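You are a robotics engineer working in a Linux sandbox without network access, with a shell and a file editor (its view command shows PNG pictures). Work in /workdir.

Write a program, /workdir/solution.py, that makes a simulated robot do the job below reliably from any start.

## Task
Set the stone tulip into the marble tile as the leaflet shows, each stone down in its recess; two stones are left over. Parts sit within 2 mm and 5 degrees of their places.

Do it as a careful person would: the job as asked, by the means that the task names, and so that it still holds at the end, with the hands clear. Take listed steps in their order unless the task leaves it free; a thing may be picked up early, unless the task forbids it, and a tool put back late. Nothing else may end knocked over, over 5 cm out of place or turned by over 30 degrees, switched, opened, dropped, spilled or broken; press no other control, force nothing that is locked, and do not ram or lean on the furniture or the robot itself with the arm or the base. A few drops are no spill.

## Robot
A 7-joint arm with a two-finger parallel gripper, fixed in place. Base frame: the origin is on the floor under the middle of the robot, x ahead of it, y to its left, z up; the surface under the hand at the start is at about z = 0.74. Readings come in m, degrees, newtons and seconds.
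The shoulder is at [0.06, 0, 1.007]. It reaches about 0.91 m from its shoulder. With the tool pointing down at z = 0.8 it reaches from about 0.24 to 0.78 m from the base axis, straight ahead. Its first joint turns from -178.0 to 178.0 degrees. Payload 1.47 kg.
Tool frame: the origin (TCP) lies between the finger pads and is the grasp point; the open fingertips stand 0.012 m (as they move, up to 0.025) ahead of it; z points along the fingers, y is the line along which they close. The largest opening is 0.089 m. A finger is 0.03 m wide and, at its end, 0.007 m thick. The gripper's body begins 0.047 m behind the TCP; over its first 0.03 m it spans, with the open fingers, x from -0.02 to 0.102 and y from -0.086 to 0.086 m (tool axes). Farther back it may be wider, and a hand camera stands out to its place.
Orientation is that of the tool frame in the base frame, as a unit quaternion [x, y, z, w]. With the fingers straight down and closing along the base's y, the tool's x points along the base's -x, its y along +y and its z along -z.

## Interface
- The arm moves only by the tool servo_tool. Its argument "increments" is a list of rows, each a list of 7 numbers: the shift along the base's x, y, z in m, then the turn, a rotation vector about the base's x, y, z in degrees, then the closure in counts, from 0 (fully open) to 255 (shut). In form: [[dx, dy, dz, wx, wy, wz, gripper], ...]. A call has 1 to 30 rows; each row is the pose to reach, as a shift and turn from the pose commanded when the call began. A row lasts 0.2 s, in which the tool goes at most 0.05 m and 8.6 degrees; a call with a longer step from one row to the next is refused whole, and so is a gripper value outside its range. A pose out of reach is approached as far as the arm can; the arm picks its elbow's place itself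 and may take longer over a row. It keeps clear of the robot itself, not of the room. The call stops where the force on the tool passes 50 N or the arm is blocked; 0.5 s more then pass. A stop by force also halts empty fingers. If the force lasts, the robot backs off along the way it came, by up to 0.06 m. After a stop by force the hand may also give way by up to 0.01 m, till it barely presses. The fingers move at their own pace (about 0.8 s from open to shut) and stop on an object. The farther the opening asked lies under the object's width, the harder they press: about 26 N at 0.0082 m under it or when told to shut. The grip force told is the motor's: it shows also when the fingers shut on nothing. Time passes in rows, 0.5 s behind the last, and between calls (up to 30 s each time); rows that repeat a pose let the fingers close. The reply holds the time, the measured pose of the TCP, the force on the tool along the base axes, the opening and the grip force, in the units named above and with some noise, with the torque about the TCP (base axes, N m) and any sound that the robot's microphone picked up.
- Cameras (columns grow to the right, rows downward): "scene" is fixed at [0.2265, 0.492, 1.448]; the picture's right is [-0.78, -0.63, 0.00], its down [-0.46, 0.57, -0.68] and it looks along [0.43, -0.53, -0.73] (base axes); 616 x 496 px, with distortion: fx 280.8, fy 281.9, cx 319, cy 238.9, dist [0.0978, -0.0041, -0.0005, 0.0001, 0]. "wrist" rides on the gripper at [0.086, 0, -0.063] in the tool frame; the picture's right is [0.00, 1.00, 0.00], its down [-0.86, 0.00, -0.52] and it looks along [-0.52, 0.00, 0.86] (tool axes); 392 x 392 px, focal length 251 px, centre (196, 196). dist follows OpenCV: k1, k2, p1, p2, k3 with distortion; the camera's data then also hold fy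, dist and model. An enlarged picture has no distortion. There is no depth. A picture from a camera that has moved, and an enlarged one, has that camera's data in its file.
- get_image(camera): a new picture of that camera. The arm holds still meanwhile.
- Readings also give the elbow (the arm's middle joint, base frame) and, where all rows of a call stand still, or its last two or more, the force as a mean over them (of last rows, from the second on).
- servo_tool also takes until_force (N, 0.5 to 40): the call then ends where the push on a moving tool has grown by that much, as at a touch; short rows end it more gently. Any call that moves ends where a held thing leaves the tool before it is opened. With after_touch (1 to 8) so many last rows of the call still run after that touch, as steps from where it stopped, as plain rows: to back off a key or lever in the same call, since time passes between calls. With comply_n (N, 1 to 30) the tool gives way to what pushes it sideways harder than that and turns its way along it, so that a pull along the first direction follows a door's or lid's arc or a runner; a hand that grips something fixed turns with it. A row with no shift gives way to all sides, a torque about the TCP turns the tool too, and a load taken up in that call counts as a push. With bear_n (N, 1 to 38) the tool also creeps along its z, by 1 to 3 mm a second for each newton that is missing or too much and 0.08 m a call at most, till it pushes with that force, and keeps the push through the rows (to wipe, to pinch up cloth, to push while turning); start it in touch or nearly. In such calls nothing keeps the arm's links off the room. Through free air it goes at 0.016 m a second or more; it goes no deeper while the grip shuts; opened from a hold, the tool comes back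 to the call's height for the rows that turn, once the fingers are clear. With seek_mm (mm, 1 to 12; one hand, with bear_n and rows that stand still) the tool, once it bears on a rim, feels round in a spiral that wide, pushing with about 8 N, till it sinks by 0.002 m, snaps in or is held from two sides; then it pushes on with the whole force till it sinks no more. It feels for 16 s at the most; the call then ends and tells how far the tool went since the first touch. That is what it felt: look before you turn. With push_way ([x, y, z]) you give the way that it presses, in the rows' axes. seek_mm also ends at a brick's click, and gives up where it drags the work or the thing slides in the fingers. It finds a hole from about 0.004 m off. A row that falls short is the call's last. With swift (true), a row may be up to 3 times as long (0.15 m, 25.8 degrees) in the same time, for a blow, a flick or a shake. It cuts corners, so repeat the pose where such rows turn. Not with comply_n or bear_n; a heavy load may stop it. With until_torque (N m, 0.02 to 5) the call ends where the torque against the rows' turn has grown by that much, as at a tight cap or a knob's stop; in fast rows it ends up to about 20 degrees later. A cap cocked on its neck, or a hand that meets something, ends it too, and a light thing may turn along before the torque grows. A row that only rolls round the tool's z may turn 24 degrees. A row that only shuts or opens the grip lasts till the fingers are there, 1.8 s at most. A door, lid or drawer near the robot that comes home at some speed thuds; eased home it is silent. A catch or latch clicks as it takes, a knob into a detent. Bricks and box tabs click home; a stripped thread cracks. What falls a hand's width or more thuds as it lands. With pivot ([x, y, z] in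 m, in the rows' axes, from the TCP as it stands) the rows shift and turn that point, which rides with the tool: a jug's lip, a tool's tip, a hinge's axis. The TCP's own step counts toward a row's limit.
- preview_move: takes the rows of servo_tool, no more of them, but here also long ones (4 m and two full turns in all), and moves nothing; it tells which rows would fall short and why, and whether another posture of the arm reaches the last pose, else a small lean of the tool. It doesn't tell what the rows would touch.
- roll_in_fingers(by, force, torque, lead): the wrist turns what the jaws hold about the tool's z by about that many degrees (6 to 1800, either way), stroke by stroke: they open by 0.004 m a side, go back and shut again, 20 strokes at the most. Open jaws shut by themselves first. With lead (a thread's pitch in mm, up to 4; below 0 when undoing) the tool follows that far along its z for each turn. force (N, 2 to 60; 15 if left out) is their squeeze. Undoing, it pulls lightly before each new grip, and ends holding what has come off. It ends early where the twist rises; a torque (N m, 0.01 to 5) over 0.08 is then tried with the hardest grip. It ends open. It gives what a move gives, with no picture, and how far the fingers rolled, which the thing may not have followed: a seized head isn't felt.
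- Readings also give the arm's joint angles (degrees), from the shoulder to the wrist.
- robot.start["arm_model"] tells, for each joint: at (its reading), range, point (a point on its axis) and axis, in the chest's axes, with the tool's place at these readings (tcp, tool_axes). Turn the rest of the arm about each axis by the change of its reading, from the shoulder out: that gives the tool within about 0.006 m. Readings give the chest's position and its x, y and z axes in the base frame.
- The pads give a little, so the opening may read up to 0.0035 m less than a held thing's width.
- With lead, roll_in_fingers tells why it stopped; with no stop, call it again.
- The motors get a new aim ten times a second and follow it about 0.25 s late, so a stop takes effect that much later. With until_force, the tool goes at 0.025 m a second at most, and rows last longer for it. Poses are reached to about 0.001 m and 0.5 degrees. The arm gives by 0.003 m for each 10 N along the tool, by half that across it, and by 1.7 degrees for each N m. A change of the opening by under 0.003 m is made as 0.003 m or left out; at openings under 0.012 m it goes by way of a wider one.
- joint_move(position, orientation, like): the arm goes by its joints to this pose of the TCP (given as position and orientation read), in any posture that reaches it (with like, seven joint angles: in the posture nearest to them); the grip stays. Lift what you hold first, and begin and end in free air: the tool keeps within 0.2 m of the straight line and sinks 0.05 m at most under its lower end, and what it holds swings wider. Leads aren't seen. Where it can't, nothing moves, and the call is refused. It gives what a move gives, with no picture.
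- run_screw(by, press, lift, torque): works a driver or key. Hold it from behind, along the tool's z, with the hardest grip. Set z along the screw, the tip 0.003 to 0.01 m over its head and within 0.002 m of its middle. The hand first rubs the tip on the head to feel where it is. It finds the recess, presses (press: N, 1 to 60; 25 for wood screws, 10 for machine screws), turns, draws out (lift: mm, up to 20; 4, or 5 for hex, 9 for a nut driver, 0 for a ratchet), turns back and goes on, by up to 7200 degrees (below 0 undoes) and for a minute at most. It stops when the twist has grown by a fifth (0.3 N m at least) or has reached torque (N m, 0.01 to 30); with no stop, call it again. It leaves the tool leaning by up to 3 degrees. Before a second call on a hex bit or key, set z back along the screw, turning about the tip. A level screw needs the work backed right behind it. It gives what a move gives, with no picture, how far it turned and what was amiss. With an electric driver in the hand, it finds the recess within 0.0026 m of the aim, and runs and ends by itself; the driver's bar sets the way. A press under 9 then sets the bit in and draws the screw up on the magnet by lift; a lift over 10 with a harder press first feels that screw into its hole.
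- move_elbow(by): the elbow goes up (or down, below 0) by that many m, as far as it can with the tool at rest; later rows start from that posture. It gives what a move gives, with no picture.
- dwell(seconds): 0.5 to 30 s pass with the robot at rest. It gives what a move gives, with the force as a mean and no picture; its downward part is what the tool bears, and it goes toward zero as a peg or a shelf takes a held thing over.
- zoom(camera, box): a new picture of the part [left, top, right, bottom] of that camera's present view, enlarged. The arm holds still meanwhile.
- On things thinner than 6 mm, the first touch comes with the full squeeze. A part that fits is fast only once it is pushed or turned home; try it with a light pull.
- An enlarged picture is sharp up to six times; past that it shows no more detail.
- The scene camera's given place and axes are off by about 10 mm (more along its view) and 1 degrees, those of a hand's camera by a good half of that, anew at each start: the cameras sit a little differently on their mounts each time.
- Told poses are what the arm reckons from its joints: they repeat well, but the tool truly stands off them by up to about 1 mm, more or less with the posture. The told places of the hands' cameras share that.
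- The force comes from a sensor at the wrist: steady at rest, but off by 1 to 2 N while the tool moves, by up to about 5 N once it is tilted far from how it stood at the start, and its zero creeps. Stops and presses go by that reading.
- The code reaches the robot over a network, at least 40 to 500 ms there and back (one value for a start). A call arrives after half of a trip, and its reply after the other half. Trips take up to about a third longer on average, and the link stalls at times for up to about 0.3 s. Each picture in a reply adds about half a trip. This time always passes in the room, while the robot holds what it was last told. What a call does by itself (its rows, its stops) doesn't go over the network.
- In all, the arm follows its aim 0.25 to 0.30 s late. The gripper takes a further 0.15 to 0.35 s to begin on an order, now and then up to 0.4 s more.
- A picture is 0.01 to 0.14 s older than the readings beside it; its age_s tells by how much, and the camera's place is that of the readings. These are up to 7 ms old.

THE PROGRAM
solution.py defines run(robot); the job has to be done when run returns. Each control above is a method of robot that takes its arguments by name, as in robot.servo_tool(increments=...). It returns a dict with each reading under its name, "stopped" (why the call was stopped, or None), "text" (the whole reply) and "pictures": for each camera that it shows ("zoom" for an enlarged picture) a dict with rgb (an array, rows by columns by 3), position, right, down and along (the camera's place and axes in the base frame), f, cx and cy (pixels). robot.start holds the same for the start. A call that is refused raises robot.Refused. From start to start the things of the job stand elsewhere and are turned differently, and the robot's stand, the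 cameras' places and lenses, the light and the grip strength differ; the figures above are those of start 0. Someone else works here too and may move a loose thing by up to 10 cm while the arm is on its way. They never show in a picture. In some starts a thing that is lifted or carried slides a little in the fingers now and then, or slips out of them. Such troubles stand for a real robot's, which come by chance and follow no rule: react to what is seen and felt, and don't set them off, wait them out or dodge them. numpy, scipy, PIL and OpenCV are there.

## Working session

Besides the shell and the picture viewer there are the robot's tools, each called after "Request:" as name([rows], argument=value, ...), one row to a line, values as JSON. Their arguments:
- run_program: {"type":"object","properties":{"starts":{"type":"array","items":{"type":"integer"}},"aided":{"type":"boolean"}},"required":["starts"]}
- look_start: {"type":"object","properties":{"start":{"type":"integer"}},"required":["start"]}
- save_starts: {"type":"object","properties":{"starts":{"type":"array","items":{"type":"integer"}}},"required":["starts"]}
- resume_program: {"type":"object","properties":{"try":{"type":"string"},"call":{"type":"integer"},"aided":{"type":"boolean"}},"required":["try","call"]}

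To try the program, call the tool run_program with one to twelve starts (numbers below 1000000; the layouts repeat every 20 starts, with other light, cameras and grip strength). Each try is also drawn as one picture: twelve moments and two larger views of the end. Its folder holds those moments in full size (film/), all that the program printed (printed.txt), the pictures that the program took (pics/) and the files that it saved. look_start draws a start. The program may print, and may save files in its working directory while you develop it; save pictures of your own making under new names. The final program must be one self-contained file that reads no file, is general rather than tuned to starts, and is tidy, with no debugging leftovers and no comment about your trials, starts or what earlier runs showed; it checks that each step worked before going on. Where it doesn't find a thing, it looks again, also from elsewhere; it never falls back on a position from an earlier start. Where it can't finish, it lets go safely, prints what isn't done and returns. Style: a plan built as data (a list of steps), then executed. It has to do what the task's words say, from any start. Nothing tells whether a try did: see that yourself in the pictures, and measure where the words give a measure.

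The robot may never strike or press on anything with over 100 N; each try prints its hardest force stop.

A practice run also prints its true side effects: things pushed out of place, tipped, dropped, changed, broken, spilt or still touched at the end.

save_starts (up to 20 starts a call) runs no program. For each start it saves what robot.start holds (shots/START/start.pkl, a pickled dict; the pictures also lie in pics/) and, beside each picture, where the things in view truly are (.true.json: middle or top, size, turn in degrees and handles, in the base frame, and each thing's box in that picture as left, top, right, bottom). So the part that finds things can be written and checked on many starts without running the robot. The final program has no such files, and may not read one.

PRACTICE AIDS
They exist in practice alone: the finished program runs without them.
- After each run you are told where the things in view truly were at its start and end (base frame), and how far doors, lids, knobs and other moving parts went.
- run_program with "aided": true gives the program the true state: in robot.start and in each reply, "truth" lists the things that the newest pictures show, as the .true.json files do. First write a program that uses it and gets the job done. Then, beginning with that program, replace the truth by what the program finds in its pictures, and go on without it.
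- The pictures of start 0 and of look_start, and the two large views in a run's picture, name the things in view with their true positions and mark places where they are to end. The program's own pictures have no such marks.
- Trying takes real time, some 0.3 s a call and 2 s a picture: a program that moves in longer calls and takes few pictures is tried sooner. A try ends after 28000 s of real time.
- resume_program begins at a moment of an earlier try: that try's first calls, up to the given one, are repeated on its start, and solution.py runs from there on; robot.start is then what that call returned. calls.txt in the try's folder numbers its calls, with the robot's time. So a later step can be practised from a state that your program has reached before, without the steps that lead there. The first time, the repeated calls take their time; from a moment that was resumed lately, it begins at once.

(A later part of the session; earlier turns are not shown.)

```bash
cd /workdir && wc -l src/*.py && cat src/1_model.py
```

```text
  220 src/1_model.py
  438 src/2_vision.py
  145 src/3_arm.py
  120 src/4_table.py
  527 src/5_job.py
 1450 total
"""Set the stone tulip into the marble tile, in the order of the leaflet.

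Poses are 4x4 matrices in the base frame.  The "hand" frame is the tool frame turned upright:
z points up the fingers, x toward the wrist camera, and the jaws close along y.  A stone's frame
lies in the middle of its underside, the tile's frame in the middle of its top.
"""
from contextlib import suppress
from dataclasses import dataclass
from functools import cached_property, partial

import cv2
import numpy as np
from numpy.linalg import inv, norm
from scipy.ndimage import gaussian_filter1d
from scipy.optimize import least_squares
from scipy.spatial import ConvexHull
from scipy.spatial.transform import Rotation

MM = 0.001
UP = np.array([0.0, 0.0, 1.0])


class Setback(Exception):
    """A step did not work out; the message says what was seen or felt."""


# ---------------------------------------------------------------- geometry

def frame(x=0.0, y=0.0, z=0.0, yaw=0.0, pitch=0.0, roll=0.0):
    """A pose from metres and degrees; positive pitch raises the x axis."""
    pose = np.eye(4)
    pose[:3, :3] = Rotation.from_euler("ZYX", [yaw, -pitch, roll], degrees=True).as_matrix()
    pose[:3, 3] = x, y, z
    return pose


def numbers(pose):
    """The six arguments of frame() that give this pose."""
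    yaw, pitch, roll = Rotation.from_matrix(pose[:3, :3]).as_euler("ZYX", degrees=True)
    return np.array([*pose[:3, 3], yaw, -pitch, roll])


def apply(pose, points):
    return np.asarray(points, float) @ pose[:3, :3].T + pose[:3, 3]


def raised(pose, height):
    return frame(z=height) @ pose


def wrap(angle, period=360.0):
    return (angle + period / 2) % period - period / 2


def slant(pose):
    """Degrees between the pose's z axis and the vertical."""
    return np.degrees(np.arccos(np.clip(pose[2, 2], -1, 1)))


def turn_between(first, second):
    """The rotation vector (degrees, base axes) that leads from one pose to another."""
    return Rotation.from_matrix(second[:3, :3] @ first[:3, :3].T).as_rotvec(degrees=True)


def at_height(outline, z):
    return np.column_stack([outline, np.broadcast_to(z, len(outline))])


def box(xs, ys, zs):
    return np.stack(np.meshgrid(xs, ys, zs), -1).reshape(-1, 3)


def mirrored(right_half):
    """An anticlockwise outline (m) from its right half (mm), listed bottom to top."""
    half = np.array(right_half, float) * MM
    return np.vstack([half, half[::-1] * [-1, 1]])


def lens(width, length):
    return mirrored([(width / 2 * (1 - 0.9 * t * t), length / 2 * t) for t in np.linspace(-1, 1, 7)])


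def disc(radius):
    angles = np.radians(np.arange(-78.75, 90, 22.5))
    return mirrored(radius * np.column_stack([np.cos(angles), np.sin(angles)]))


def area(outline):
    return cv2.contourArea((outline / MM).astype(np.float32)) * MM ** 2


def centroid(outline):
    moments = cv2.moments((outline / MM).astype(np.float32))
    return np.array([moments["m10"], moments["m01"]]) / moments["m00"] * MM


def along_polygon(corners, spacing):
    """Points spread along a closed polygon, clear of its corners, and the tangents there."""
    points, tangents = [], []
    for start, end in zip(corners, np.roll(corners, -1, axis=0)):
        side = end - start
        count = max(1, int(norm(side) / spacing))
        points += [start + side * (k + 1) / (count + 1) for k in range(count)]
        tangents += [side / norm(side)] * count
    return np.array(points), np.array(tangents)


def along_outline(outline, spacing):
    """Points spread along a level outline, and the outward normals there."""
    points, tangents = along_polygon(at_height(outline, 0.0), spacing)
    return points, np.cross(tangents, UP)


# ---------------------------------------------------------------- the kit and the plan

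@dataclass(frozen=True, eq=False)
class Kind:
    name: str
    outline: np.ndarray
    symmetry: float     # the least turn, in degrees, that maps the outline on itself
    hue: float          # in degrees; None for black
    grips: tuple        # firm grips: where the hand's origin lies (x, y in mm) and its heading


@dataclass(frozen=True)
class Step:
    name: str
    kind: Kind
    x: float            # the recess in the tile's frame, in mm and degrees
    y: float
    turn: float

    def seat(self, tile):
        """The pose of the stone when it is down in this recess."""
        return tile @ frame(self.x * MM, self.y * MM, -RECESS_DEPTH, self.turn)


STONE_HEIGHT, STONE_BEVEL = 13 * MM, 0.8 * MM
RECESS_DEPTH, RECESS_PLAY, RECESS_BEVEL = 5 * MM, 0.5 * MM, 1 * MM
TILE_OUTLINE, TILE_HEIGHT = mirrored([(120, -100), (120, 100)]), 18 * MM
LEAFLET_LEAN, LEAFLET_HEIGHT = 22.0, 0.28
ROUGH_TABLE_HEIGHT, TABLE_COLOUR = 0.74, (0.87, 1.0, 0.87)

VASE = Kind("blue vase", mirrored([(12, -18), (22, -2), (22, 8), (16, 18)]), 360, 228,
            ((0, 0, 0), (0, 3, 90)))
LEAF = Kind("green leaf", lens(20, 58), 180, 141, ((0, 0, 90),))
PETAL = Kind("red petal", lens(24, 52), 180, 5, ((0, 0, 90),))
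TEARDROP = Kind("orange teardrop",
                mirrored([(3.7, -22), (9, -18), (11, -11), (10.1, -0.5), (6.6, 11), (1.1, 22)]),
                360, 33, ((0, -6, 90),))
ROUND = Kind("teal round", disc(12), 22.5, 174, tuple((0, 0, k * 22.5) for k in range(8)))
SQUARE = Kind("purple square", mirrored([(9, -11), (11, -9), (11, 9), (9, 11)]), 90, 273,
              ((0, 0, 0), (0, 0, 90)))
SPARE_PETAL = Kind("yellow petal", lens(24, 52), 180, 53, ())
SPARE_ROUND = Kind("black round", disc(12), 22.5, None, ())
KINDS = (VASE, LEAF, PETAL, TEARDROP, ROUND, SQUARE, SPARE_PETAL, SPARE_ROUND)

PLAN = [
    Step("vase", VASE, 0, -68, 0),
    Step("left leaf", LEAF, -44, -18, 52),
    Step("right leaf", LEAF, 44, -18, -52),
    Step("middle petal", PETAL, 0, 60, 0),
    Step("left teardrop", TEARDROP, -41, 48, 24),
    Step("right teardrop", TEARDROP, 41, 48, -24),
    Step("left round", ROUND, -91, 46, 0),
    Step("right round", ROUND, 91, 46, 0),
    Step("left square", SQUARE, -84, -64, 45),
    Step("right square", SQUARE, 84, -64, 45),
]


def prism(kind):
    return np.vstack([at_height(kind.outline, 0.0), at_height(kind.outline, STONE_HEIGHT)])


def middle_of(kind, pose):
    return apply(pose, [*centroid(kind.outline), STONE_HEIGHT / 2])


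def bevelled_prism(kind):
    face = kind.outline * (1 - 2 * STONE_BEVEL / np.ptp(kind.outline, axis=0))
    return np.vstack([at_height(face, 0.0), at_height(kind.outline, STONE_BEVEL),
                      at_height(kind.outline, STONE_HEIGHT - STONE_BEVEL), at_height(face, STONE_HEIGHT)])


# ---------------------------------------------------------------- the hand's build

FULL_OPENING = 0.0887
FINGER_HALF_WIDTH = 15 * MM
PAD_GIVE = 0.45 * MM
TOOL_TO_HAND = frame(roll=180)


def fingertip_drop(opening):
    """How far the fingertips stand ahead of the hand's origin at this opening."""
    return np.interp(opening / MM, [0, 22, 33, 44, 54, 68, 89],
                     [24.2, 25, 24.7, 23.5, 22.3, 19.4, 12.2]) * MM


def finger_hulls(opening):
    """Convex bodies that enclose the fingers and their links, in the hand's frame."""
    tip, inner = -fingertip_drop(opening), opening / 2
    finger = [(inner, tip), (inner + 0.009, tip), (inner + 0.015, tip + 0.012), (inner + 0.015, 0.045),
              (inner, 0.045)]
    link = [(inner, 0.012), (inner + 0.028, 0.012), (0.075, 0.045), (inner, 0.045)]
    return [np.array([(x, side * y, z) for x in (-0.016, 0.016) for y, z in section])
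            for side in (-1, 1) for section in (finger, link)]


def hand_probes(opening, drop):
    """Points on the fingers, between them and on the hand's body, for clearance checks."""
    inner = opening / 2
    width = np.linspace(-FINGER_HALF_WIDTH, FINGER_HALF_WIDTH, 7)
    tips = [0, inner / 2, inner, inner + 0.004, inner + 0.0075]
    shanks = [inner, inner + 0.007, inner + 0.013]
    half = np.vstack([box(width, tips, [-drop, 0.007 - drop]),
                      box(width, shanks, np.array([0.014, 0.022, 0.03, 0.04]) - drop),
                      box(np.linspace(-0.03, 0.115, 8), [0, 0.03, 0.06, 0.086], [0.04, 0.09, 0.15])])
    return np.vstack([half, half * [1, -1, 1]])
```

```bash
cd /workdir && cat src/2_vision.py
```

```text
# ---------------------------------------------------------------- pictures

def camera_pose(picture):
    pose = np.eye(4)
    axes = np.column_stack([picture["right"], picture["down"], picture["along"]])
    pose[:3, :3] = Rotation.from_matrix(axes).as_matrix()
    pose[:3, 3] = picture["position"]
    return pose


class View:
    """A wrist picture, with the pose of the hand and the camera's mount on it."""

    def __init__(self, picture, hand, mount, opening, balance=1.0):
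        self.rgb = np.minimum(picture["rgb"] * balance, 255).astype(np.float32)
        self.focal = picture["f"]
        self.centre = np.array([picture["cx"], picture["cy"]]) - 0.5
        self.hand, self.mount, self.opening = hand, mount, opening

    @property
    def camera(self):
        return self.hand @ self.mount

    def project(self, points):
        local = apply(inv(self.camera), points)
        return self.focal * local[..., :2] / np.maximum(local[..., 2:], 0.01) + self.centre

    def on_plane(self, pixels, height):
        """Where the rays through these pixels meet a level plane."""
        camera = self.camera
        rays = at_height((np.atleast_2d(pixels) - self.centre) / self.focal, 1.0) @ camera[:3, :3].T
        return camera[:3, 3] + rays * (height - camera[2, 3]) / np.minimum(rays[:, 2:], -0.05)

    def open_pixels(self, hidden=()):
        """1 where the picture is covered neither by a finger nor by a given convex body."""
        mask = np.ones(self.rgb.shape[:2], np.uint8)
        for body in hidden:
            corners = cv2.convexHull(np.round(self.project(body)).astype(np.int32))
            cv2.fillConvexPoly(mask, corners, 0)
            cv2.polylines(mask, [corners], True, 0, 5)
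        return mask

    def fingers(self):
        return [apply(self.hand, hull) for hull in finger_hulls(self.opening)]

    def sample(self, image, pixels):
        return cv2.remap(image, pixels.astype(np.float32), None, cv2.INTER_LINEAR)

    def sight(self, hidden=()):
        """This view with the mask of what neither the fingers nor the given bodies cover."""
        return self, self.open_pixels([*self.fingers(), *hidden])

    @cached_property
    def colours(self):
        return Colours(self)

    def pixels_across(self, length, point):
        return length / apply(inv(self.camera), point)[2] * self.focal


class Grid:
    """A level raster: rows run along the base's y, columns along its x."""

    def __init__(self, corner, size, cell):
        self.corner, self.cell = np.array(corner, float), cell
        self.shape = (int(size[1] / cell), int(size[0] / cell))

    def points(self, height):
        rows, columns = np.indices(self.shape)
        return np.dstack([self.place(np.dstack([columns, rows])), np.full(self.shape, height)])

    def place(self, cells):
        return self.corner + np.asarray(cells) * self.cell

    def cells(self, points):
        return np.round((np.asarray(points)[..., :2] - self.corner) / self.cell).astype(np.int32)

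    def read(self, raster, points):
        cells = np.clip(self.cells(points), 0, [self.shape[1] - 1, self.shape[0] - 1])
        return raster[cells[..., 1], cells[..., 0]]

    def fill(self, raster, points, value):
        cv2.fillConvexPoly(raster, cv2.convexHull(self.cells(points)), value)


# ---------------------------------------------------------------- fitting a model to edges

def stone_edges(kind, sunk=False, jaws=None):
    """A function that gives points and tangents on a level stone's edges, as seen from an eye.

    A `sunk` stone has its lower edges hidden; `jaws` is the line along which pads press on it.
    """
    points, normals = along_outline(kind.outline, 1.6 * MM)
    shoulder = points + (STONE_HEIGHT - STONE_BEVEL) * UP
    crown = points + STONE_HEIGHT * UP - STONE_BEVEL * normals
    if jaws is not None:
        spans = points @ jaws
        covered = spans - np.clip(spans, spans.min() + PAD_GIVE, spans.max() - PAD_GIVE)
        shoulder += np.outer(np.abs(covered), UP) - np.outer(covered, jaws)

    def visible(eye):
        sight = (eye - points) / norm(eye - points, axis=1, keepdims=True)
        facing = np.sum(sight * normals, axis=1)
        top = np.where((facing + sight[:, 2] < 0)[:, None], crown, shoulder)
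        foot, bevel = (facing > 0.2) & (not sunk), (facing > 0.4) & (jaws is not None)
        return (np.vstack([top, points[foot] + STONE_BEVEL * UP, crown[bevel]]),
                np.cross(UP, np.vstack([normals, normals[foot], normals[bevel]])))
    return visible


def stone_contour(kind):
    """Like stone_edges, for a stone in any attitude, but only the edges that bound its image."""
    corners = bevelled_prism(kind)

    def visible(eye):
        rays = Rotation.align_vectors([UP], [-eye])[0].apply(corners - eye)
        return along_polygon(corners[ConvexHull(rays[:, :2] / rays[:, 2:]).vertices], 1.6 * MM)
    return visible


def tile_edges(empty_steps):
    """The tile's rim and its empty recesses; the tangents have the white marble on their left."""
    rim, rim_normals = along_outline(TILE_OUTLINE, 5 * MM)
    points, normals = [np.zeros((0, 3))], [np.zeros((0, 3))]
    for step in empty_steps:
        pose = frame(step.x * MM, step.y * MM, 0, step.turn)
        outline, outward = along_outline(step.kind.outline, 3 * MM)
        points.append(apply(pose, outline + RECESS_PLAY * outward))
        normals.append(outward @ pose[:3, :3].T)
    points, normals = np.vstack(points), np.vstack(normals)

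    def visible(eye):
        bevel_hidden = (np.sum((eye - points) * (UP - normals), axis=1) < 0)[:, None]
        brink = points + RECESS_BEVEL * np.where(bevel_hidden, normals, -UP)
        return np.vstack([rim, brink]), np.cross(UP, np.vstack([rim_normals, -normals]))
    return visible


def edge_candidates(view, mask, model, pose, reach, bright_inside):
    """Search across each visible model edge for steps in the picture.

    Gives, for each edge point, how it moves with the six numbers of the pose, and the offsets
    and strengths of the four clearest steps.  Offsets are in metres across the line of sight.
    """
    local, tangents = model(apply(inv(pose), view.camera[:3, 3]))
    points = apply(pose, local)
    pixels = view.project(points)
    ahead = view.project(apply(pose, local + 0.5 * MM * tangents)) - pixels
    across = np.column_stack([-ahead[:, 1], ahead[:, 0]]) / (norm(ahead, axis=1, keepdims=True) + 1e-9)
    pixel_size = apply(inv(view.camera), points)[:, 2] / view.focal
    seen = view.sample(mask, pixels[None])[0] > 0
    seen &= np.all((pixels > 3) & (pixels < np.array(mask.shape[::-1]) - 4), axis=1)
    if not seen.any():
        return np.zeros((0, 6)), np.zeros((0, 4)), np.zeros((0, 4)), np.zeros(0)
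    local, pixels, ahead, across, pixel_size = (a[seen] for a in (local, pixels, ahead, across, pixel_size))

    span = int(reach / np.median(pixel_size)) + 5
    offsets = np.arange(-span, span + 0.1, 0.5)
    lines = pixels[:, None] + offsets[:, None] * across[:, None]
    lines = np.clip(lines, 0, np.array(mask.shape[::-1]) - 1)
    profile = np.mean([view.sample(view.rgb, np.clip(lines + k * ahead[:, None], 0, len(mask) - 1))
                       for k in (-1, -0.5, 0, 0.5, 1)], axis=0)
    slope = 2 * gaussian_filter1d(profile, 1.6, axis=1, order=1, mode="nearest")
    change = np.maximum(-slope.mean(2), 0) if bright_inside else norm(slope, axis=2) / np.sqrt(3)
    level = gaussian_filter1d(profile.mean(2), 5, axis=1, mode="nearest") + 20

    before, here, after = change[:, :-2], change[:, 1:-1], change[:, 2:]
    contrast = np.where((here > before) & (here >= after), here / level[:, 1:-1], 0)
    where = offsets[1:-1] + 0.25 * (after - before) / np.maximum(2 * here - before - after, 1e-6)
    best = np.argsort(-contrast, axis=1)[:, :4]
    contrast, where = (np.take_along_axis(a, best, axis=1) for a in (contrast, where))
    faint = 0.07 if bright_inside else 0.035
    strength = contrast ** 2 / (contrast ** 2 + faint ** 2)

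    motion = np.column_stack([
        np.sum((view.project(apply(pose @ frame(*nudge), local)) - pixels) * across, axis=1) / nudge.sum()
        for nudge in np.diag([1e-4] * 3 + [0.05] * 3)])
    return motion * pixel_size[:, None], where * pixel_size[:, None], strength, pixel_size


@dataclass
class Fit:
    pose: np.ndarray
    support: float      # the share of the visible model edges that the pictures confirm


def fit_edges(sights, model, guess, spread, reach, bright_inside=False, starts=40):
    """Move a model from `guess` onto the edges in the pictures.

    `sights` pairs views with masks of their usable pixels; `spread` tells how far each of the
    six numbers of the pose may plausibly be off, and `reach` how far the edges may be.
    """
    spread = np.array(spread, float) * [MM, MM, MM, 1, 1, 1]
    scatter = np.random.default_rng(0).normal(size=(starts, 6)) * np.arange(starts)[:, None].clip(0, 1)
    pose, support = guess, 0.0
    for search, trials in ((reach, scatter), (reach / 3, scatter[:starts // 4 + 1] / 4), (MM, scatter[:1])):
        found = [edge_candidates(view, mask, model, pose, search, bright_inside) for view, mask in sights]
        motion, offsets, strength, pixel_size = (np.concatenate(a) for a in zip(*found))
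        if len(motion) < 15:
            return Fit(guess, 0.0)
        motion = motion * spread
        tolerance = np.hypot(0.25 * MM, 0.5 * pixel_size)
        trust = 16 / len(motion) / (0.5 * tolerance) ** 2
        drift = numbers(inv(guess) @ pose) / spread
        steps = trials.copy()
        for width in np.r_[np.geomspace(search / 4, 0.05 * MM, 9), 0, 0]:
            gaps = offsets - (steps @ motion.T)[..., None]
            match = strength * np.exp(-0.5 * gaps ** 2 / (tolerance[:, None] ** 2 + width ** 2))
            gaps = np.take_along_axis(gaps, match.argmax(2)[..., None], axis=2)[..., 0]
            match = match.max(2)
            weighted = (match * trust)[..., None] * motion
            normal = weighted.transpose(0, 2, 1) @ motion + np.eye(6)
            pull = np.sum(weighted * gaps[..., None], axis=1) - (steps + drift)
            steps += np.linalg.solve(normal, pull[..., None])[..., 0]
        best = np.argmax(match.mean(1) - 0.004 * np.sum((steps + drift) ** 2, axis=1))
        pose, support = pose @ frame(*steps[best] * spread), match[best].mean()
    return Fit(pose, support)


# ---------------------------------------------------------------- finding things

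def spot_tile(view, height):
    """The level pose at which the tile's pattern matches the picture best, and the match."""
    cell = 3 * MM
    grid = Grid(view.camera[:2, 3] - 0.6, (1.2, 1.2), cell)
    whiteness = cv2.GaussianBlur(view.rgb.min(2), (0, 0), 0.8)
    pixels = view.project(grid.points(height))
    usable = view.sample(view.sight()[1], pixels) > 0
    flat = np.where(usable, view.sample(whiteness, pixels), np.median(whiteness)).astype(np.float32)
    flat += np.random.default_rng(0).normal(0, 2, flat.shape).astype(np.float32)
    stamp = Grid((-0.165, -0.165), (0.333, 0.333), cell)
    best = (-1.0, None)
    for yaw in range(0, 360, 4):
        pattern = np.zeros(stamp.shape, np.float32)
        stamp.fill(pattern, apply(frame(yaw=yaw), at_height(TILE_OUTLINE, 0.0)), 1.0)
        for step in PLAN:
            stamp.fill(pattern, apply(step.seat(frame(yaw=yaw)), prism(step.kind)), -1.0)
        _, score, _, corner = cv2.minMaxLoc(cv2.matchTemplate(flat, pattern, cv2.TM_CCOEFF_NORMED))
        if score > best[0]:
            best = (score, frame(*(grid.place(corner) - stamp.corner), height, yaw))
    return Fit(best[1], best[0])


class Colours:
    """Tells the table, paper and the kinds of stone apart in one picture."""

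    def __init__(self, view):
        smooth = cv2.GaussianBlur(view.rgb, (0, 0), 0.7) / 255
        self.hue, self.saturation, self.value = np.moveaxis(cv2.cvtColor(smooth, cv2.COLOR_RGB2HSV), -1, 0)
        self.usable = view.sight()[1] > 0
        self.greenish = self.usable & (abs(self.hue - 120) < 70) & (abs(self.saturation - 0.21) < 0.15)
        redness = smooth[..., 0] / (smooth[..., 1] + 0.01)
        if self.greenish.mean() > 0.05:
            self.table_value, table_redness = np.median(self.value[self.greenish]), np.median(redness[self.greenish])
        else:
            self.table_value, table_redness = 0.5 * np.median(self.value), 0.85 * np.median(redness)
        self.redder_than_table = redness > table_redness + 0.08
        middle = view.on_plane(np.array(self.hue.shape) / 2, ROUGH_TABLE_HEIGHT)[0]
        window = 2 * int(np.clip(view.pixels_across(0.045, middle), 10, 100)) + 1
        self.surroundings = cv2.medianBlur((255 * self.value).astype(np.uint8), window) / 255
        self.bright = self.value > 1.25 * np.maximum(self.surroundings, self.table_value)

    def bare(self):
        return self.greenish & ~self.redder_than_table & (self.value > 0.5 * self.table_value)

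    def paper(self):
        return self.usable & self.redder_than_table & (self.value > 1.25 * self.table_value) & (self.saturation < 0.35)

    def stone(self, kind):
        """A stone's lit top: vivid, or in glare pale but brighter than its surroundings."""
        if kind.hue is None:
            return self.usable & (self.value < 0.65 * np.minimum(self.surroundings, self.table_value))
        vivid = (self.saturation > (0.24 if kind.hue > 200 else 0.42)) & (self.value > 0.7 * self.table_value)
        glaring = self.bright & (self.saturation > (0.24 if kind.hue < 90 else 0.08))
        return self.usable & (abs(wrap(self.hue - kind.hue)) < 27) & (vivid | glaring)

    def burnt_out(self):
        """What is so bright that it may be orange although it shows as yellow or white."""
        return self.usable & self.bright & (self.value > 0.9) & ((self.hue < 70) | (self.saturation < 0.08))

    def whole_stone(self, kind):
        """Its shaded sides as well."""
        return self.stone(kind) | self.usable & (abs(wrap(self.hue - kind.hue)) < 20) & (self.saturation > 0.45)

    def tinted(self, kind):
        """Whatever may belong to such a stone, also where it pales against the marble."""
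        saturation, value = (0.24, 0.8) if kind.hue < 90 else (0.1, 0.4)
        pale = (self.saturation > saturation) & (self.value > value * self.surroundings)
        return self.whole_stone(kind) | pale & (abs(wrap(self.hue - kind.hue)) < 30)

    def hue_doubt(self, kind, pixels):
        """How far these pixels' hue is from a kind's, or None if another kind explains it better.

        Overexposure turns orange into yellow, so that those two may both stay in doubt.
        """
        if kind.hue is None:
            return 0.0 if np.median(self.saturation[pixels]) < 0.3 else None
        hue = kind.hue + np.median(wrap(self.hue[pixels] - kind.hue))
        nearest = min(abs(wrap(hue - other.hue)) for other in KINDS if other.hue is not None)
        overexposed = kind is TEARDROP and hue > kind.hue and np.median(self.value[pixels]) > 0.95
        return abs(hue - kind.hue) / 10 if overexposed or abs(hue - kind.hue) < nearest + 2 else None


def white_balance(view):
    """The gains for red, green and blue that give the table in this picture its plain colour."""
    if view.colours.greenish.mean() < 0.1:
        return 1.0
    gains = TABLE_COLOUR / view.rgb[view.colours.greenish].mean(0)
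    return gains / gains.min()


@dataclass(eq=False)
class Patch:
    """Something of a stone's colour and size that lies on the table or on the tile."""
    kind: Kind
    outline: np.ndarray
    top: float
    doubt: float        # grows as its hue and size differ from those of its kind; 0 once examined

    @property
    def middle(self):
        return centroid(self.outline)


def blobs(mask, grain):
    """The outlines of the areas in a mask that are wider than `grain` pixels."""
    kernel = cv2.getStructuringElement(cv2.MORPH_ELLIPSE, (2 * int(grain / 2) + 1,) * 2)
    mask = cv2.morphologyEx(mask.astype(np.uint8), cv2.MORPH_OPEN, kernel)
    return cv2.findContours(mask, cv2.RETR_EXTERNAL, cv2.CHAIN_APPROX_NONE)[0]


def spot_stones(view, table):
    """The patches of every kind in a picture of the table."""
    colours, patches = view.colours, []
    for kind in KINDS:
        mask = colours.stone(kind)
        if kind is TEARDROP:
            mask |= colours.burnt_out() & table.off_tile(view, 0.012)
        for contour in blobs(mask, 3):
            if len(contour) < 14 or contour.min() == 0 or contour.max() == len(view.rgb) - 1:
                continue
            hull = cv2.convexHull(contour)[:, 0]
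            top = table.floor_under(view.on_plane(hull.mean(0), table.height + TILE_HEIGHT)[0]) + STONE_HEIGHT
            outline = view.on_plane(hull, top - STONE_BEVEL)[:, :2]
            size = area(outline) / area(kind.outline)
            inside = cv2.drawContours(np.zeros(view.rgb.shape[:2], np.uint8), [contour], 0, 1, cv2.FILLED)
            doubt = colours.hue_doubt(kind, inside > 0)
            if doubt is not None and 0.3 < size < 2.6 and np.ptp(outline, axis=0).max() < 0.08:
                patches.append(Patch(kind, outline, top, doubt + abs(np.log(size))))
    return patches


def silhouette(view, kind, target, table):
    """The convex outline, in pixels, of a stone of this kind near the target, or None."""
    colours = view.colours
    unset = view.open_pixels([apply(step.seat(table.tile), prism(step.kind)) for step in table.filled
                              if abs(wrap(step.kind.hue - kind.hue)) < 40]) > 0
    mask = np.where(table.off_tile(view, 2 * MM), colours.whole_stone(kind) | colours.bright, colours.tinted(kind))
    aim = tuple(map(float, view.project(target)))
    near = [contour for contour in blobs(mask & unset & colours.usable, view.pixels_across(2 * MM, target))
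            if cv2.pointPolygonTest(contour, aim, True) > -view.pixels_across(12 * MM, target)]
    if not near or sum(map(cv2.contourArea, near)) < view.pixels_across(8 * MM, target) ** 2:
        return None
    return cv2.convexHull(np.vstack(near))[:, 0].astype(float)


def shows_colour(view, kind, pose):
    """Whether a stone at this pose would be seen in its own colour."""
    inside = view.open_pixels([apply(pose, prism(kind))]) == 0
    return inside.any() and view.colours.tinted(kind)[inside].mean() > 0.12


def fit_lying_stone(view, kind, guess, reach=4 * MM):
    spread = (reach / MM / 2, reach / MM / 2, 0.4, 5, 0.2, 0.2)
    return fit_edges([view.sight()], stone_edges(kind), guess, spread, reach)


def search_lying_stone(view, kind, middle, floor):
    """The pose of a stone that lies flat with its middle about here, however it is turned."""
    count = int(np.ceil(kind.symmetry / 15))
    guesses = [frame(*middle, floor, yaw) @ frame(*-centroid(kind.outline))
               for yaw in np.arange(count) * kind.symmetry / count]
    return max((fit_lying_stone(view, kind, guess, 7 * MM) for guess in guesses), key=lambda fit: fit.support)


def search_any_attitude(views, outlines, kind):
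    """The pose of a stone that may lean or stand on edge, from its silhouettes in several views.

    Each line that touches a silhouette spans a plane that touches the stone.  For any attitude
    these planes fix the position; the attitudes that suit them best are then fitted to the edges.
    Glare and shade eat into silhouettes, so the stone is allowed to overhang them.
    """
    ways = disc(1000)
    normals, levels = [], []
    for view, outline in zip(views, outlines):
        reach = np.max((outline - view.centre) / view.focal @ ways.T, axis=0)
        planes = np.column_stack([ways, -reach]) @ view.camera[:3, :3].T
        normals.append(planes)
        levels.append(planes @ view.camera[:3, 3])
    normals, levels = np.vstack(normals), np.concatenate(levels)
    attitudes = Rotation.random(6000, 0).as_matrix()
    room = levels - np.max(normals @ attitudes @ prism(kind).T, axis=2)
    weights = np.ones_like(room)
    for _ in range(6):
        weighted = weights[:, None] * normals.T
        places = np.linalg.solve(weighted @ normals, weighted @ room[..., None])[..., 0]
        overhang = places @ normals.T - room
        weights = np.where(overhang > 0, 1, 3) / (MM + np.abs(overhang)) / (MM + overhang.clip(0))
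    misfit = np.sum(np.where(overhang > 0, np.minimum(overhang, 2 * MM), -overhang), axis=1)
    fits = []
    for index in np.argsort(misfit)[:24]:
        guess = frame(*places[index])
        guess[:3, :3] = attitudes[index]
        fits.append(fit_edges([view.sight() for view in views], stone_contour(kind), guess,
                              (2, 2, 2, 8, 8, 8), 6 * MM))
    return max(fits, key=lambda fit: fit.support)


def calibrated_mount(views, tiles, touched_height):
    """The camera's true mount and the tile's pose, from views of the tile and a touch on it."""
    corners = at_height(TILE_OUTLINE, 0.0)
    seen = [apply(inv(view.camera) @ tile, corners) for view, tile in zip(views, tiles)]
    x, y, z, yaw = numbers(tiles[0])[:4]

    def unpack(guess):
        shift = guess * [MM, MM, MM, 1, 1, 1, MM, MM, MM, 1]
        return views[0].mount @ frame(*shift[:6]), frame(*(shift[6:] + [x, y, z, yaw]))

    def misfit(guess):
        mount, tile = unpack(guess)
        gaps = [apply(view.hand @ mount, points) - apply(tile, corners) for view, points in zip(views, seen)]
        touch = 0.0 if touched_height is None else 3 * (tile[2, 3] - touched_height)
        return np.r_[np.ravel(gaps) / MM, touch / MM, guess[:6] / 50]

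    solution = least_squares(misfit, np.zeros(10))
    return *unpack(solution.x), np.abs(solution.fun[:-7]).max() * MM
```

```bash
cd /workdir && cat src/3_arm.py src/4_table.py
```

```text
# ---------------------------------------------------------------- the arm

ROW_SECONDS = 0.2
WRIST_HEIGHT, WRIST_OFFSET = 0.247, 0.076       # from the hand's origin to the wrist's middle
WRIST_RANGE = (0.16, 0.6435)                    # the wrist's distance from the shoulder
CRAMPED = 0.24                                  # nearer than this, the elbow has to swing aside
TWIST_LIMIT = 150.0                             # of the hand's heading, from straight outward


class Arm:
    """Moves the hand, works the jaws and takes pictures."""

    def __init__(self, robot):
        self.robot = robot
        self.reading = robot.start
        self.aim = self.pose
        self.closure = 0
        self.shoulder = np.add(robot.start["chest position"], robot.start["arm_model"]["point"][0])
        self.lens = robot.start["pictures"]["wrist"]
        self.told_mount = inv(self.pose) @ camera_pose(self.lens)
        self.mount = self.told_mount
        self.balance = white_balance(View(self.lens, self.pose, self.mount, self.opening))

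    @property
    def pose(self):
        tool = frame(*self.reading["position"])
        tool[:3, :3] = Rotation.from_quat(self.reading["orientation"]).as_matrix()
        return tool @ TOOL_TO_HAND

    @property
    def opening(self):
        return self.reading["width"]

    def bearing(self, place):
        return np.degrees(np.arctan2(place[1] - self.shoulder[1], place[0] - self.shoulder[0]))

    def distance(self, place):
        return norm(np.asarray(place)[:2] - self.shoulder[:2])

    def polar(self, distance, bearing):
        return self.shoulder[:2] + distance * frame(yaw=bearing)[:2, 0]

    def twist(self, pose):
        return wrap(np.degrees(np.arctan2(pose[1, 0], pose[0, 0])) - self.bearing(pose[:3, 3]))

    def stretch(self, pose):
        to_shoulder = (self.shoulder - pose[:3, 3]) @ pose[:3, :3] - [0, 0, WRIST_HEIGHT]
        return np.hypot(norm(to_shoulder[:2]) - WRIST_OFFSET, to_shoulder[2])

    def reaches(self, pose):
        return WRIST_RANGE[0] < self.stretch(pose) < WRIST_RANGE[1] and abs(self.twist(pose)) < TWIST_LIMIT

    def is_wound_up(self):
        """Whether the joints have drifted so far round that they may soon meet their limits."""
        base, _, upper_arm, _, forearm, _, _ = self.reading["joint angles"]
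        return abs(base - self.bearing(self.aim[:3, 3])) > 95 or abs(upper_arm) > 105 or abs(forearm) > 130

    def course(self, start, goal):
        """The numbers of both poses, with headings between which the wrist can turn."""
        ends = np.array([numbers(start), numbers(goal)])
        ends[:, 3] = [self.bearing(pose[:3, 3]) + self.twist(pose) for pose in (start, goal)]
        return ends

    def rows(self, poses):
        return [[*map(float, pose[:3, 3] - self.aim[:3, 3]), *map(float, turn_between(self.aim, pose)),
                 self.closure] for pose in poses]

    def follow(self, poses, **options):
        """Run through these poses in one call; True if the hand got to the last of them."""
        start, goal = self.aim, poses[-1]
        self.reading = self.robot.servo_tool(increments=self.rows(poses), **options)
        here = self.pose
        arrived = (not self.reading["stopped"] and norm(here[:3, 3] - goal[:3, 3]) < 2.5 * MM
                   and norm(turn_between(here, goal)) < 1.2)
        way = goal[:3, 3] - start[:3, 3]
        if arrived:
            self.aim = goal.copy()
            self.aim[:3, 3] += 0.1 * (here[:3, 3] - goal[:3, 3])
        elif "until_force" in options and not self.reading["stopped"]:
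            self.aim = goal.copy()
        elif "until_force" in options and norm(turn_between(here, goal)) < 0.6:
            share = (here[:3, 3] - start[:3, 3]) @ way / (way @ way)
            self.aim = frame(*way * (share - 1)) @ goal
        else:
            self.aim = here
        return arrived

    def glide(self, goal, speed=0.2, tries=2):
        """Go through free air, starting and stopping softly."""
        for _ in range(tries):
            start, end = self.course(self.aim, goal)
            change = end - start
            count = 1.5 * max(norm(change[:3]) / (speed * ROW_SECONDS), np.abs(change[3:]).sum() / 8.2, 1)
            legs = int(np.ceil(count / 28))
            time = np.linspace(0, 1, int(np.ceil(count / legs)) + 1)[1:]
            eased = np.r_[time * time * (3 - 2 * time), 1]
            if all(self.follow([frame(*start + change * (leg + share) / legs) for share in eased])
                   for leg in range(legs)):
                return
            if self.reading["stopped"]:
                raise Setback(f"the move was {self.reading['stopped']}")
        raise Setback("the arm fell short of its goal")

    def feel(self, goal, force, step=1.5 * MM):
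        """Creep to the goal; True if the hand got there without meeting that force."""
        start, end = self.course(self.aim, goal)
        count = int(np.clip(norm(end[:3] - start[:3]) / step, 2, 29))
        shares = np.r_[np.linspace(0, 1, count + 1)[1:], 1]
        return self.follow([frame(*start + (end - start) * share) for share in shares], until_force=force)

    def set_jaws(self, opening):
        closure = int(round(255 * np.clip(1 - opening / FULL_OPENING, 0, 1)))
        if closure != self.closure:
            self.closure = closure
            self.follow([self.aim] * 5)

    def unwind(self, goal):
        """Take the plain elbow-up posture at this pose, from which every heading is in reach."""
        tool = goal @ TOOL_TO_HAND
        like = [self.bearing(goal[:3, 3]), 0, 0, 120, 0, 45, -self.twist(goal)]
        try:
            self.reading = self.robot.joint_move(
                position=tool[:3, 3].tolist(), orientation=Rotation.from_matrix(tool[:3, :3]).as_quat().tolist(),
                like=[float(angle) for angle in like])
            self.aim = goal if norm(self.pose[:3, 3] - goal[:3, 3]) < 2.5 * MM else self.pose
        except self.robot.Refused:
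            self.glide(goal)
        if self.reading["stopped"]:
            raise Setback(f"the move was {self.reading['stopped']}")

    def look(self, target=None, size=None):
        """A wrist picture; with a target, enlarged so that it spans about `size` there."""
        if target is None:
            picture = self.robot.get_image(camera="wrist")["pictures"]["wrist"]
        else:
            whole = View(self.lens, self.pose, self.mount, self.opening)
            full = len(whole.rgb)
            depth = apply(inv(whole.camera), target)[2]
            side = int(np.clip(size / depth * whole.focal, full / 5, full))
            left, top = (int(v) for v in np.clip(whole.project(target) - side / 2, 0, full - side))
            reply = self.robot.zoom(camera="wrist", box=[left, top, left + side, top + side])
            picture = reply["pictures"]["zoom"]
        return View(picture, camera_pose(picture) @ inv(self.told_mount), self.mount, self.opening, self.balance)


# ---------------------------------------------------------------- what lies on the table

class Table:
    """The map of the work surface: tile, loose stones, leaflet and free room."""

    grid = Grid((0.0, -0.8), (1.3, 1.8), 2 * MM)

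    def __init__(self):
        self.height = ROUGH_TABLE_HEIGHT
        self.tile = None
        self.filled = []
        self.patches = []
        self.bare = np.zeros(self.grid.shape, bool)
        self.leaflet = np.zeros(self.grid.shape, np.float32)

    @property
    def empty(self):
        return [step for step in PLAN if step not in self.filled]

    def on_tile(self, points, margin=0.0):
        local = apply(inv(self.tile), points)[..., :2]
        return np.all(np.abs(local) < TILE_OUTLINE.max(0) + margin, axis=-1)

    def off_tile(self, view, margin):
        """The pixels of a picture that don't show the tile."""
        rim = TILE_OUTLINE + margin * np.sign(TILE_OUTLINE)
        return view.open_pixels([apply(self.tile, np.vstack([at_height(rim, 0.0), at_height(rim, -TILE_HEIGHT)]))]) > 0

    def floor_under(self, point):
        return self.height + (TILE_HEIGHT if self.on_tile(point) else 0.0)

    def is_set(self, patch):
        return any(norm(middle_of(step.kind, step.seat(self.tile))[:2] - patch.middle) < 20 * MM
                   for step in self.filled if step.kind is patch.kind)

    def chart(self, views):
        """Draw the map anew from pictures that cover the table."""
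        points = self.grid.points(self.height)
        seen, bare, paper = (np.zeros(self.grid.shape, np.float32) for _ in range(3))
        found = []
        for view in views:
            colours, pixels = view.colours, view.project(points)
            for total, mask in ((seen, colours.usable), (bare, colours.bare()), (paper, colours.paper())):
                total += view.sample(mask.astype(np.float32), pixels)
            found += spot_stones(view, self)
        self.bare = cv2.medianBlur((bare > 0.5 * seen + 0.1).astype(np.uint8), 5) > 0
        self.chart_leaflet((paper > 0.5 * seen + 0.1) & ~self.on_tile(points, 0.03), points)

        self.patches = []
        for patch in sorted(found, key=lambda patch: (patch.kind.hue is None, patch.doubt)):
            is_shadow = patch.kind.hue is None and self.near(patch.middle, 0.028)
            is_known = any(other.kind is patch.kind for other in self.near(patch.middle, 0.018))
            if not is_shadow and not is_known and self.may_be_loose(patch):
                self.patches.append(patch)

    def chart_leaflet(self, paper, points):
        """The leaflet stands on the nearest long edge of a white area that has bare table in front."""
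        paper = cv2.morphologyEx(paper.astype(np.uint8), cv2.MORPH_OPEN, np.ones((5, 5)))
        paper = cv2.morphologyEx(paper, cv2.MORPH_CLOSE, np.ones((9, 9)))
        contours = cv2.findContours(paper, cv2.RETR_EXTERNAL, cv2.CHAIN_APPROX_SIMPLE)[0]
        edges = []
        for contour in contours:
            corners = self.grid.place(cv2.approxPolyDP(cv2.convexHull(contour), 3, True)[:, 0])
            for start, end in zip(corners, np.roll(corners, -1, axis=0)):
                length = norm(end - start)
                in_front = self.grid.read(self.bare, np.linspace(start, end) - [0.03, 0])
                if length > 0.2 and start[1] - end[1] > 0.8 * length and in_front.mean() > 0.25:
                    edges.append((norm(start + end), start, end))
        if edges:
            _, start, end = min(edges, key=lambda edge: edge[0])
            along = (end - start) / norm(end - start)
            sideways = (points[..., :2] - (start + end) / 2) @ along
            behind = (points[..., :2] - start) @ [-along[1], along[0]] + 5 * MM
            rise = np.clip(behind / np.tan(np.radians(LEAFLET_LEAN)), 0, LEAFLET_HEIGHT)
            self.leaflet = np.where(np.abs(sideways) < norm(end - start) / 2 + 0.01, rise, 0).astype(np.float32)

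    def may_be_loose(self, patch):
        """Stones lie on the tile or on bare table, which the leaflet's drawings and pots do not."""
        if self.on_tile([*patch.middle, patch.top], 5 * MM):
            return patch.kind.hue is not None and not self.is_set(patch)
        ring = np.vstack([patch.middle + disc(radius) for radius in (30, 38)])
        return self.grid.read(self.bare, ring).mean() > 0.4

    def near(self, place, distance=0.015):
        return [patch for patch in self.patches if norm(patch.middle - place[:2]) < distance]

    def forget(self, place):
        gone = self.near(place)
        self.patches = [patch for patch in self.patches if patch not in gone]

    def note(self, kind, pose):
        body = apply(pose, prism(kind))
        self.patches.append(Patch(kind, body[ConvexHull(body[:, :2]).vertices, :2], body[:, 2].max(), doubt=0.0))

    def relief(self, without=None):
        """The height of whatever stands on each cell, leaving out the stone at `without`."""
        bodies = [(apply(self.tile, at_height(TILE_OUTLINE, 0.0)), TILE_HEIGHT)]
        bodies += [(apply(step.seat(self.tile), prism(step.kind)), TILE_HEIGHT - RECESS_DEPTH + STONE_HEIGHT)
                   for step in self.filled]
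        left_out = [] if without is None else self.near(without)
        bodies += [(patch.outline, patch.top - self.height) for patch in self.patches if patch not in left_out]
        relief = np.zeros(self.grid.shape, np.float32)
        for outline, height in sorted(bodies, key=lambda body: body[1]):
            self.grid.fill(relief, outline, float(height))
        return np.maximum(cv2.dilate(relief, np.ones((3, 3))), self.leaflet) + self.height

    def is_clear(self, relief, pose, probes):
        points = apply(pose, probes)
        return bool(np.all(points[:, 2] > self.grid.read(relief, points)))

    def free_spots(self, near, arm):
        """Places of bare table within easy reach, with room around them, nearest first."""
        taken = (self.relief() > self.height + MM) | ~self.bare
        room = cv2.distanceTransform((~taken).astype(np.uint8), cv2.DIST_L2, 3) * self.grid.cell
        spots = [arm.polar(distance, bearing) for distance in np.arange(0.42, 0.61, 0.02)
                 for bearing in range(-60, 80, 3)]
        spots = [spot for spot in spots if self.grid.read(room, spot) > 0.035]
        return sorted(spots, key=lambda spot: (-min(self.grid.read(room, spot), 0.06), norm(spot - near[:2])))
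```

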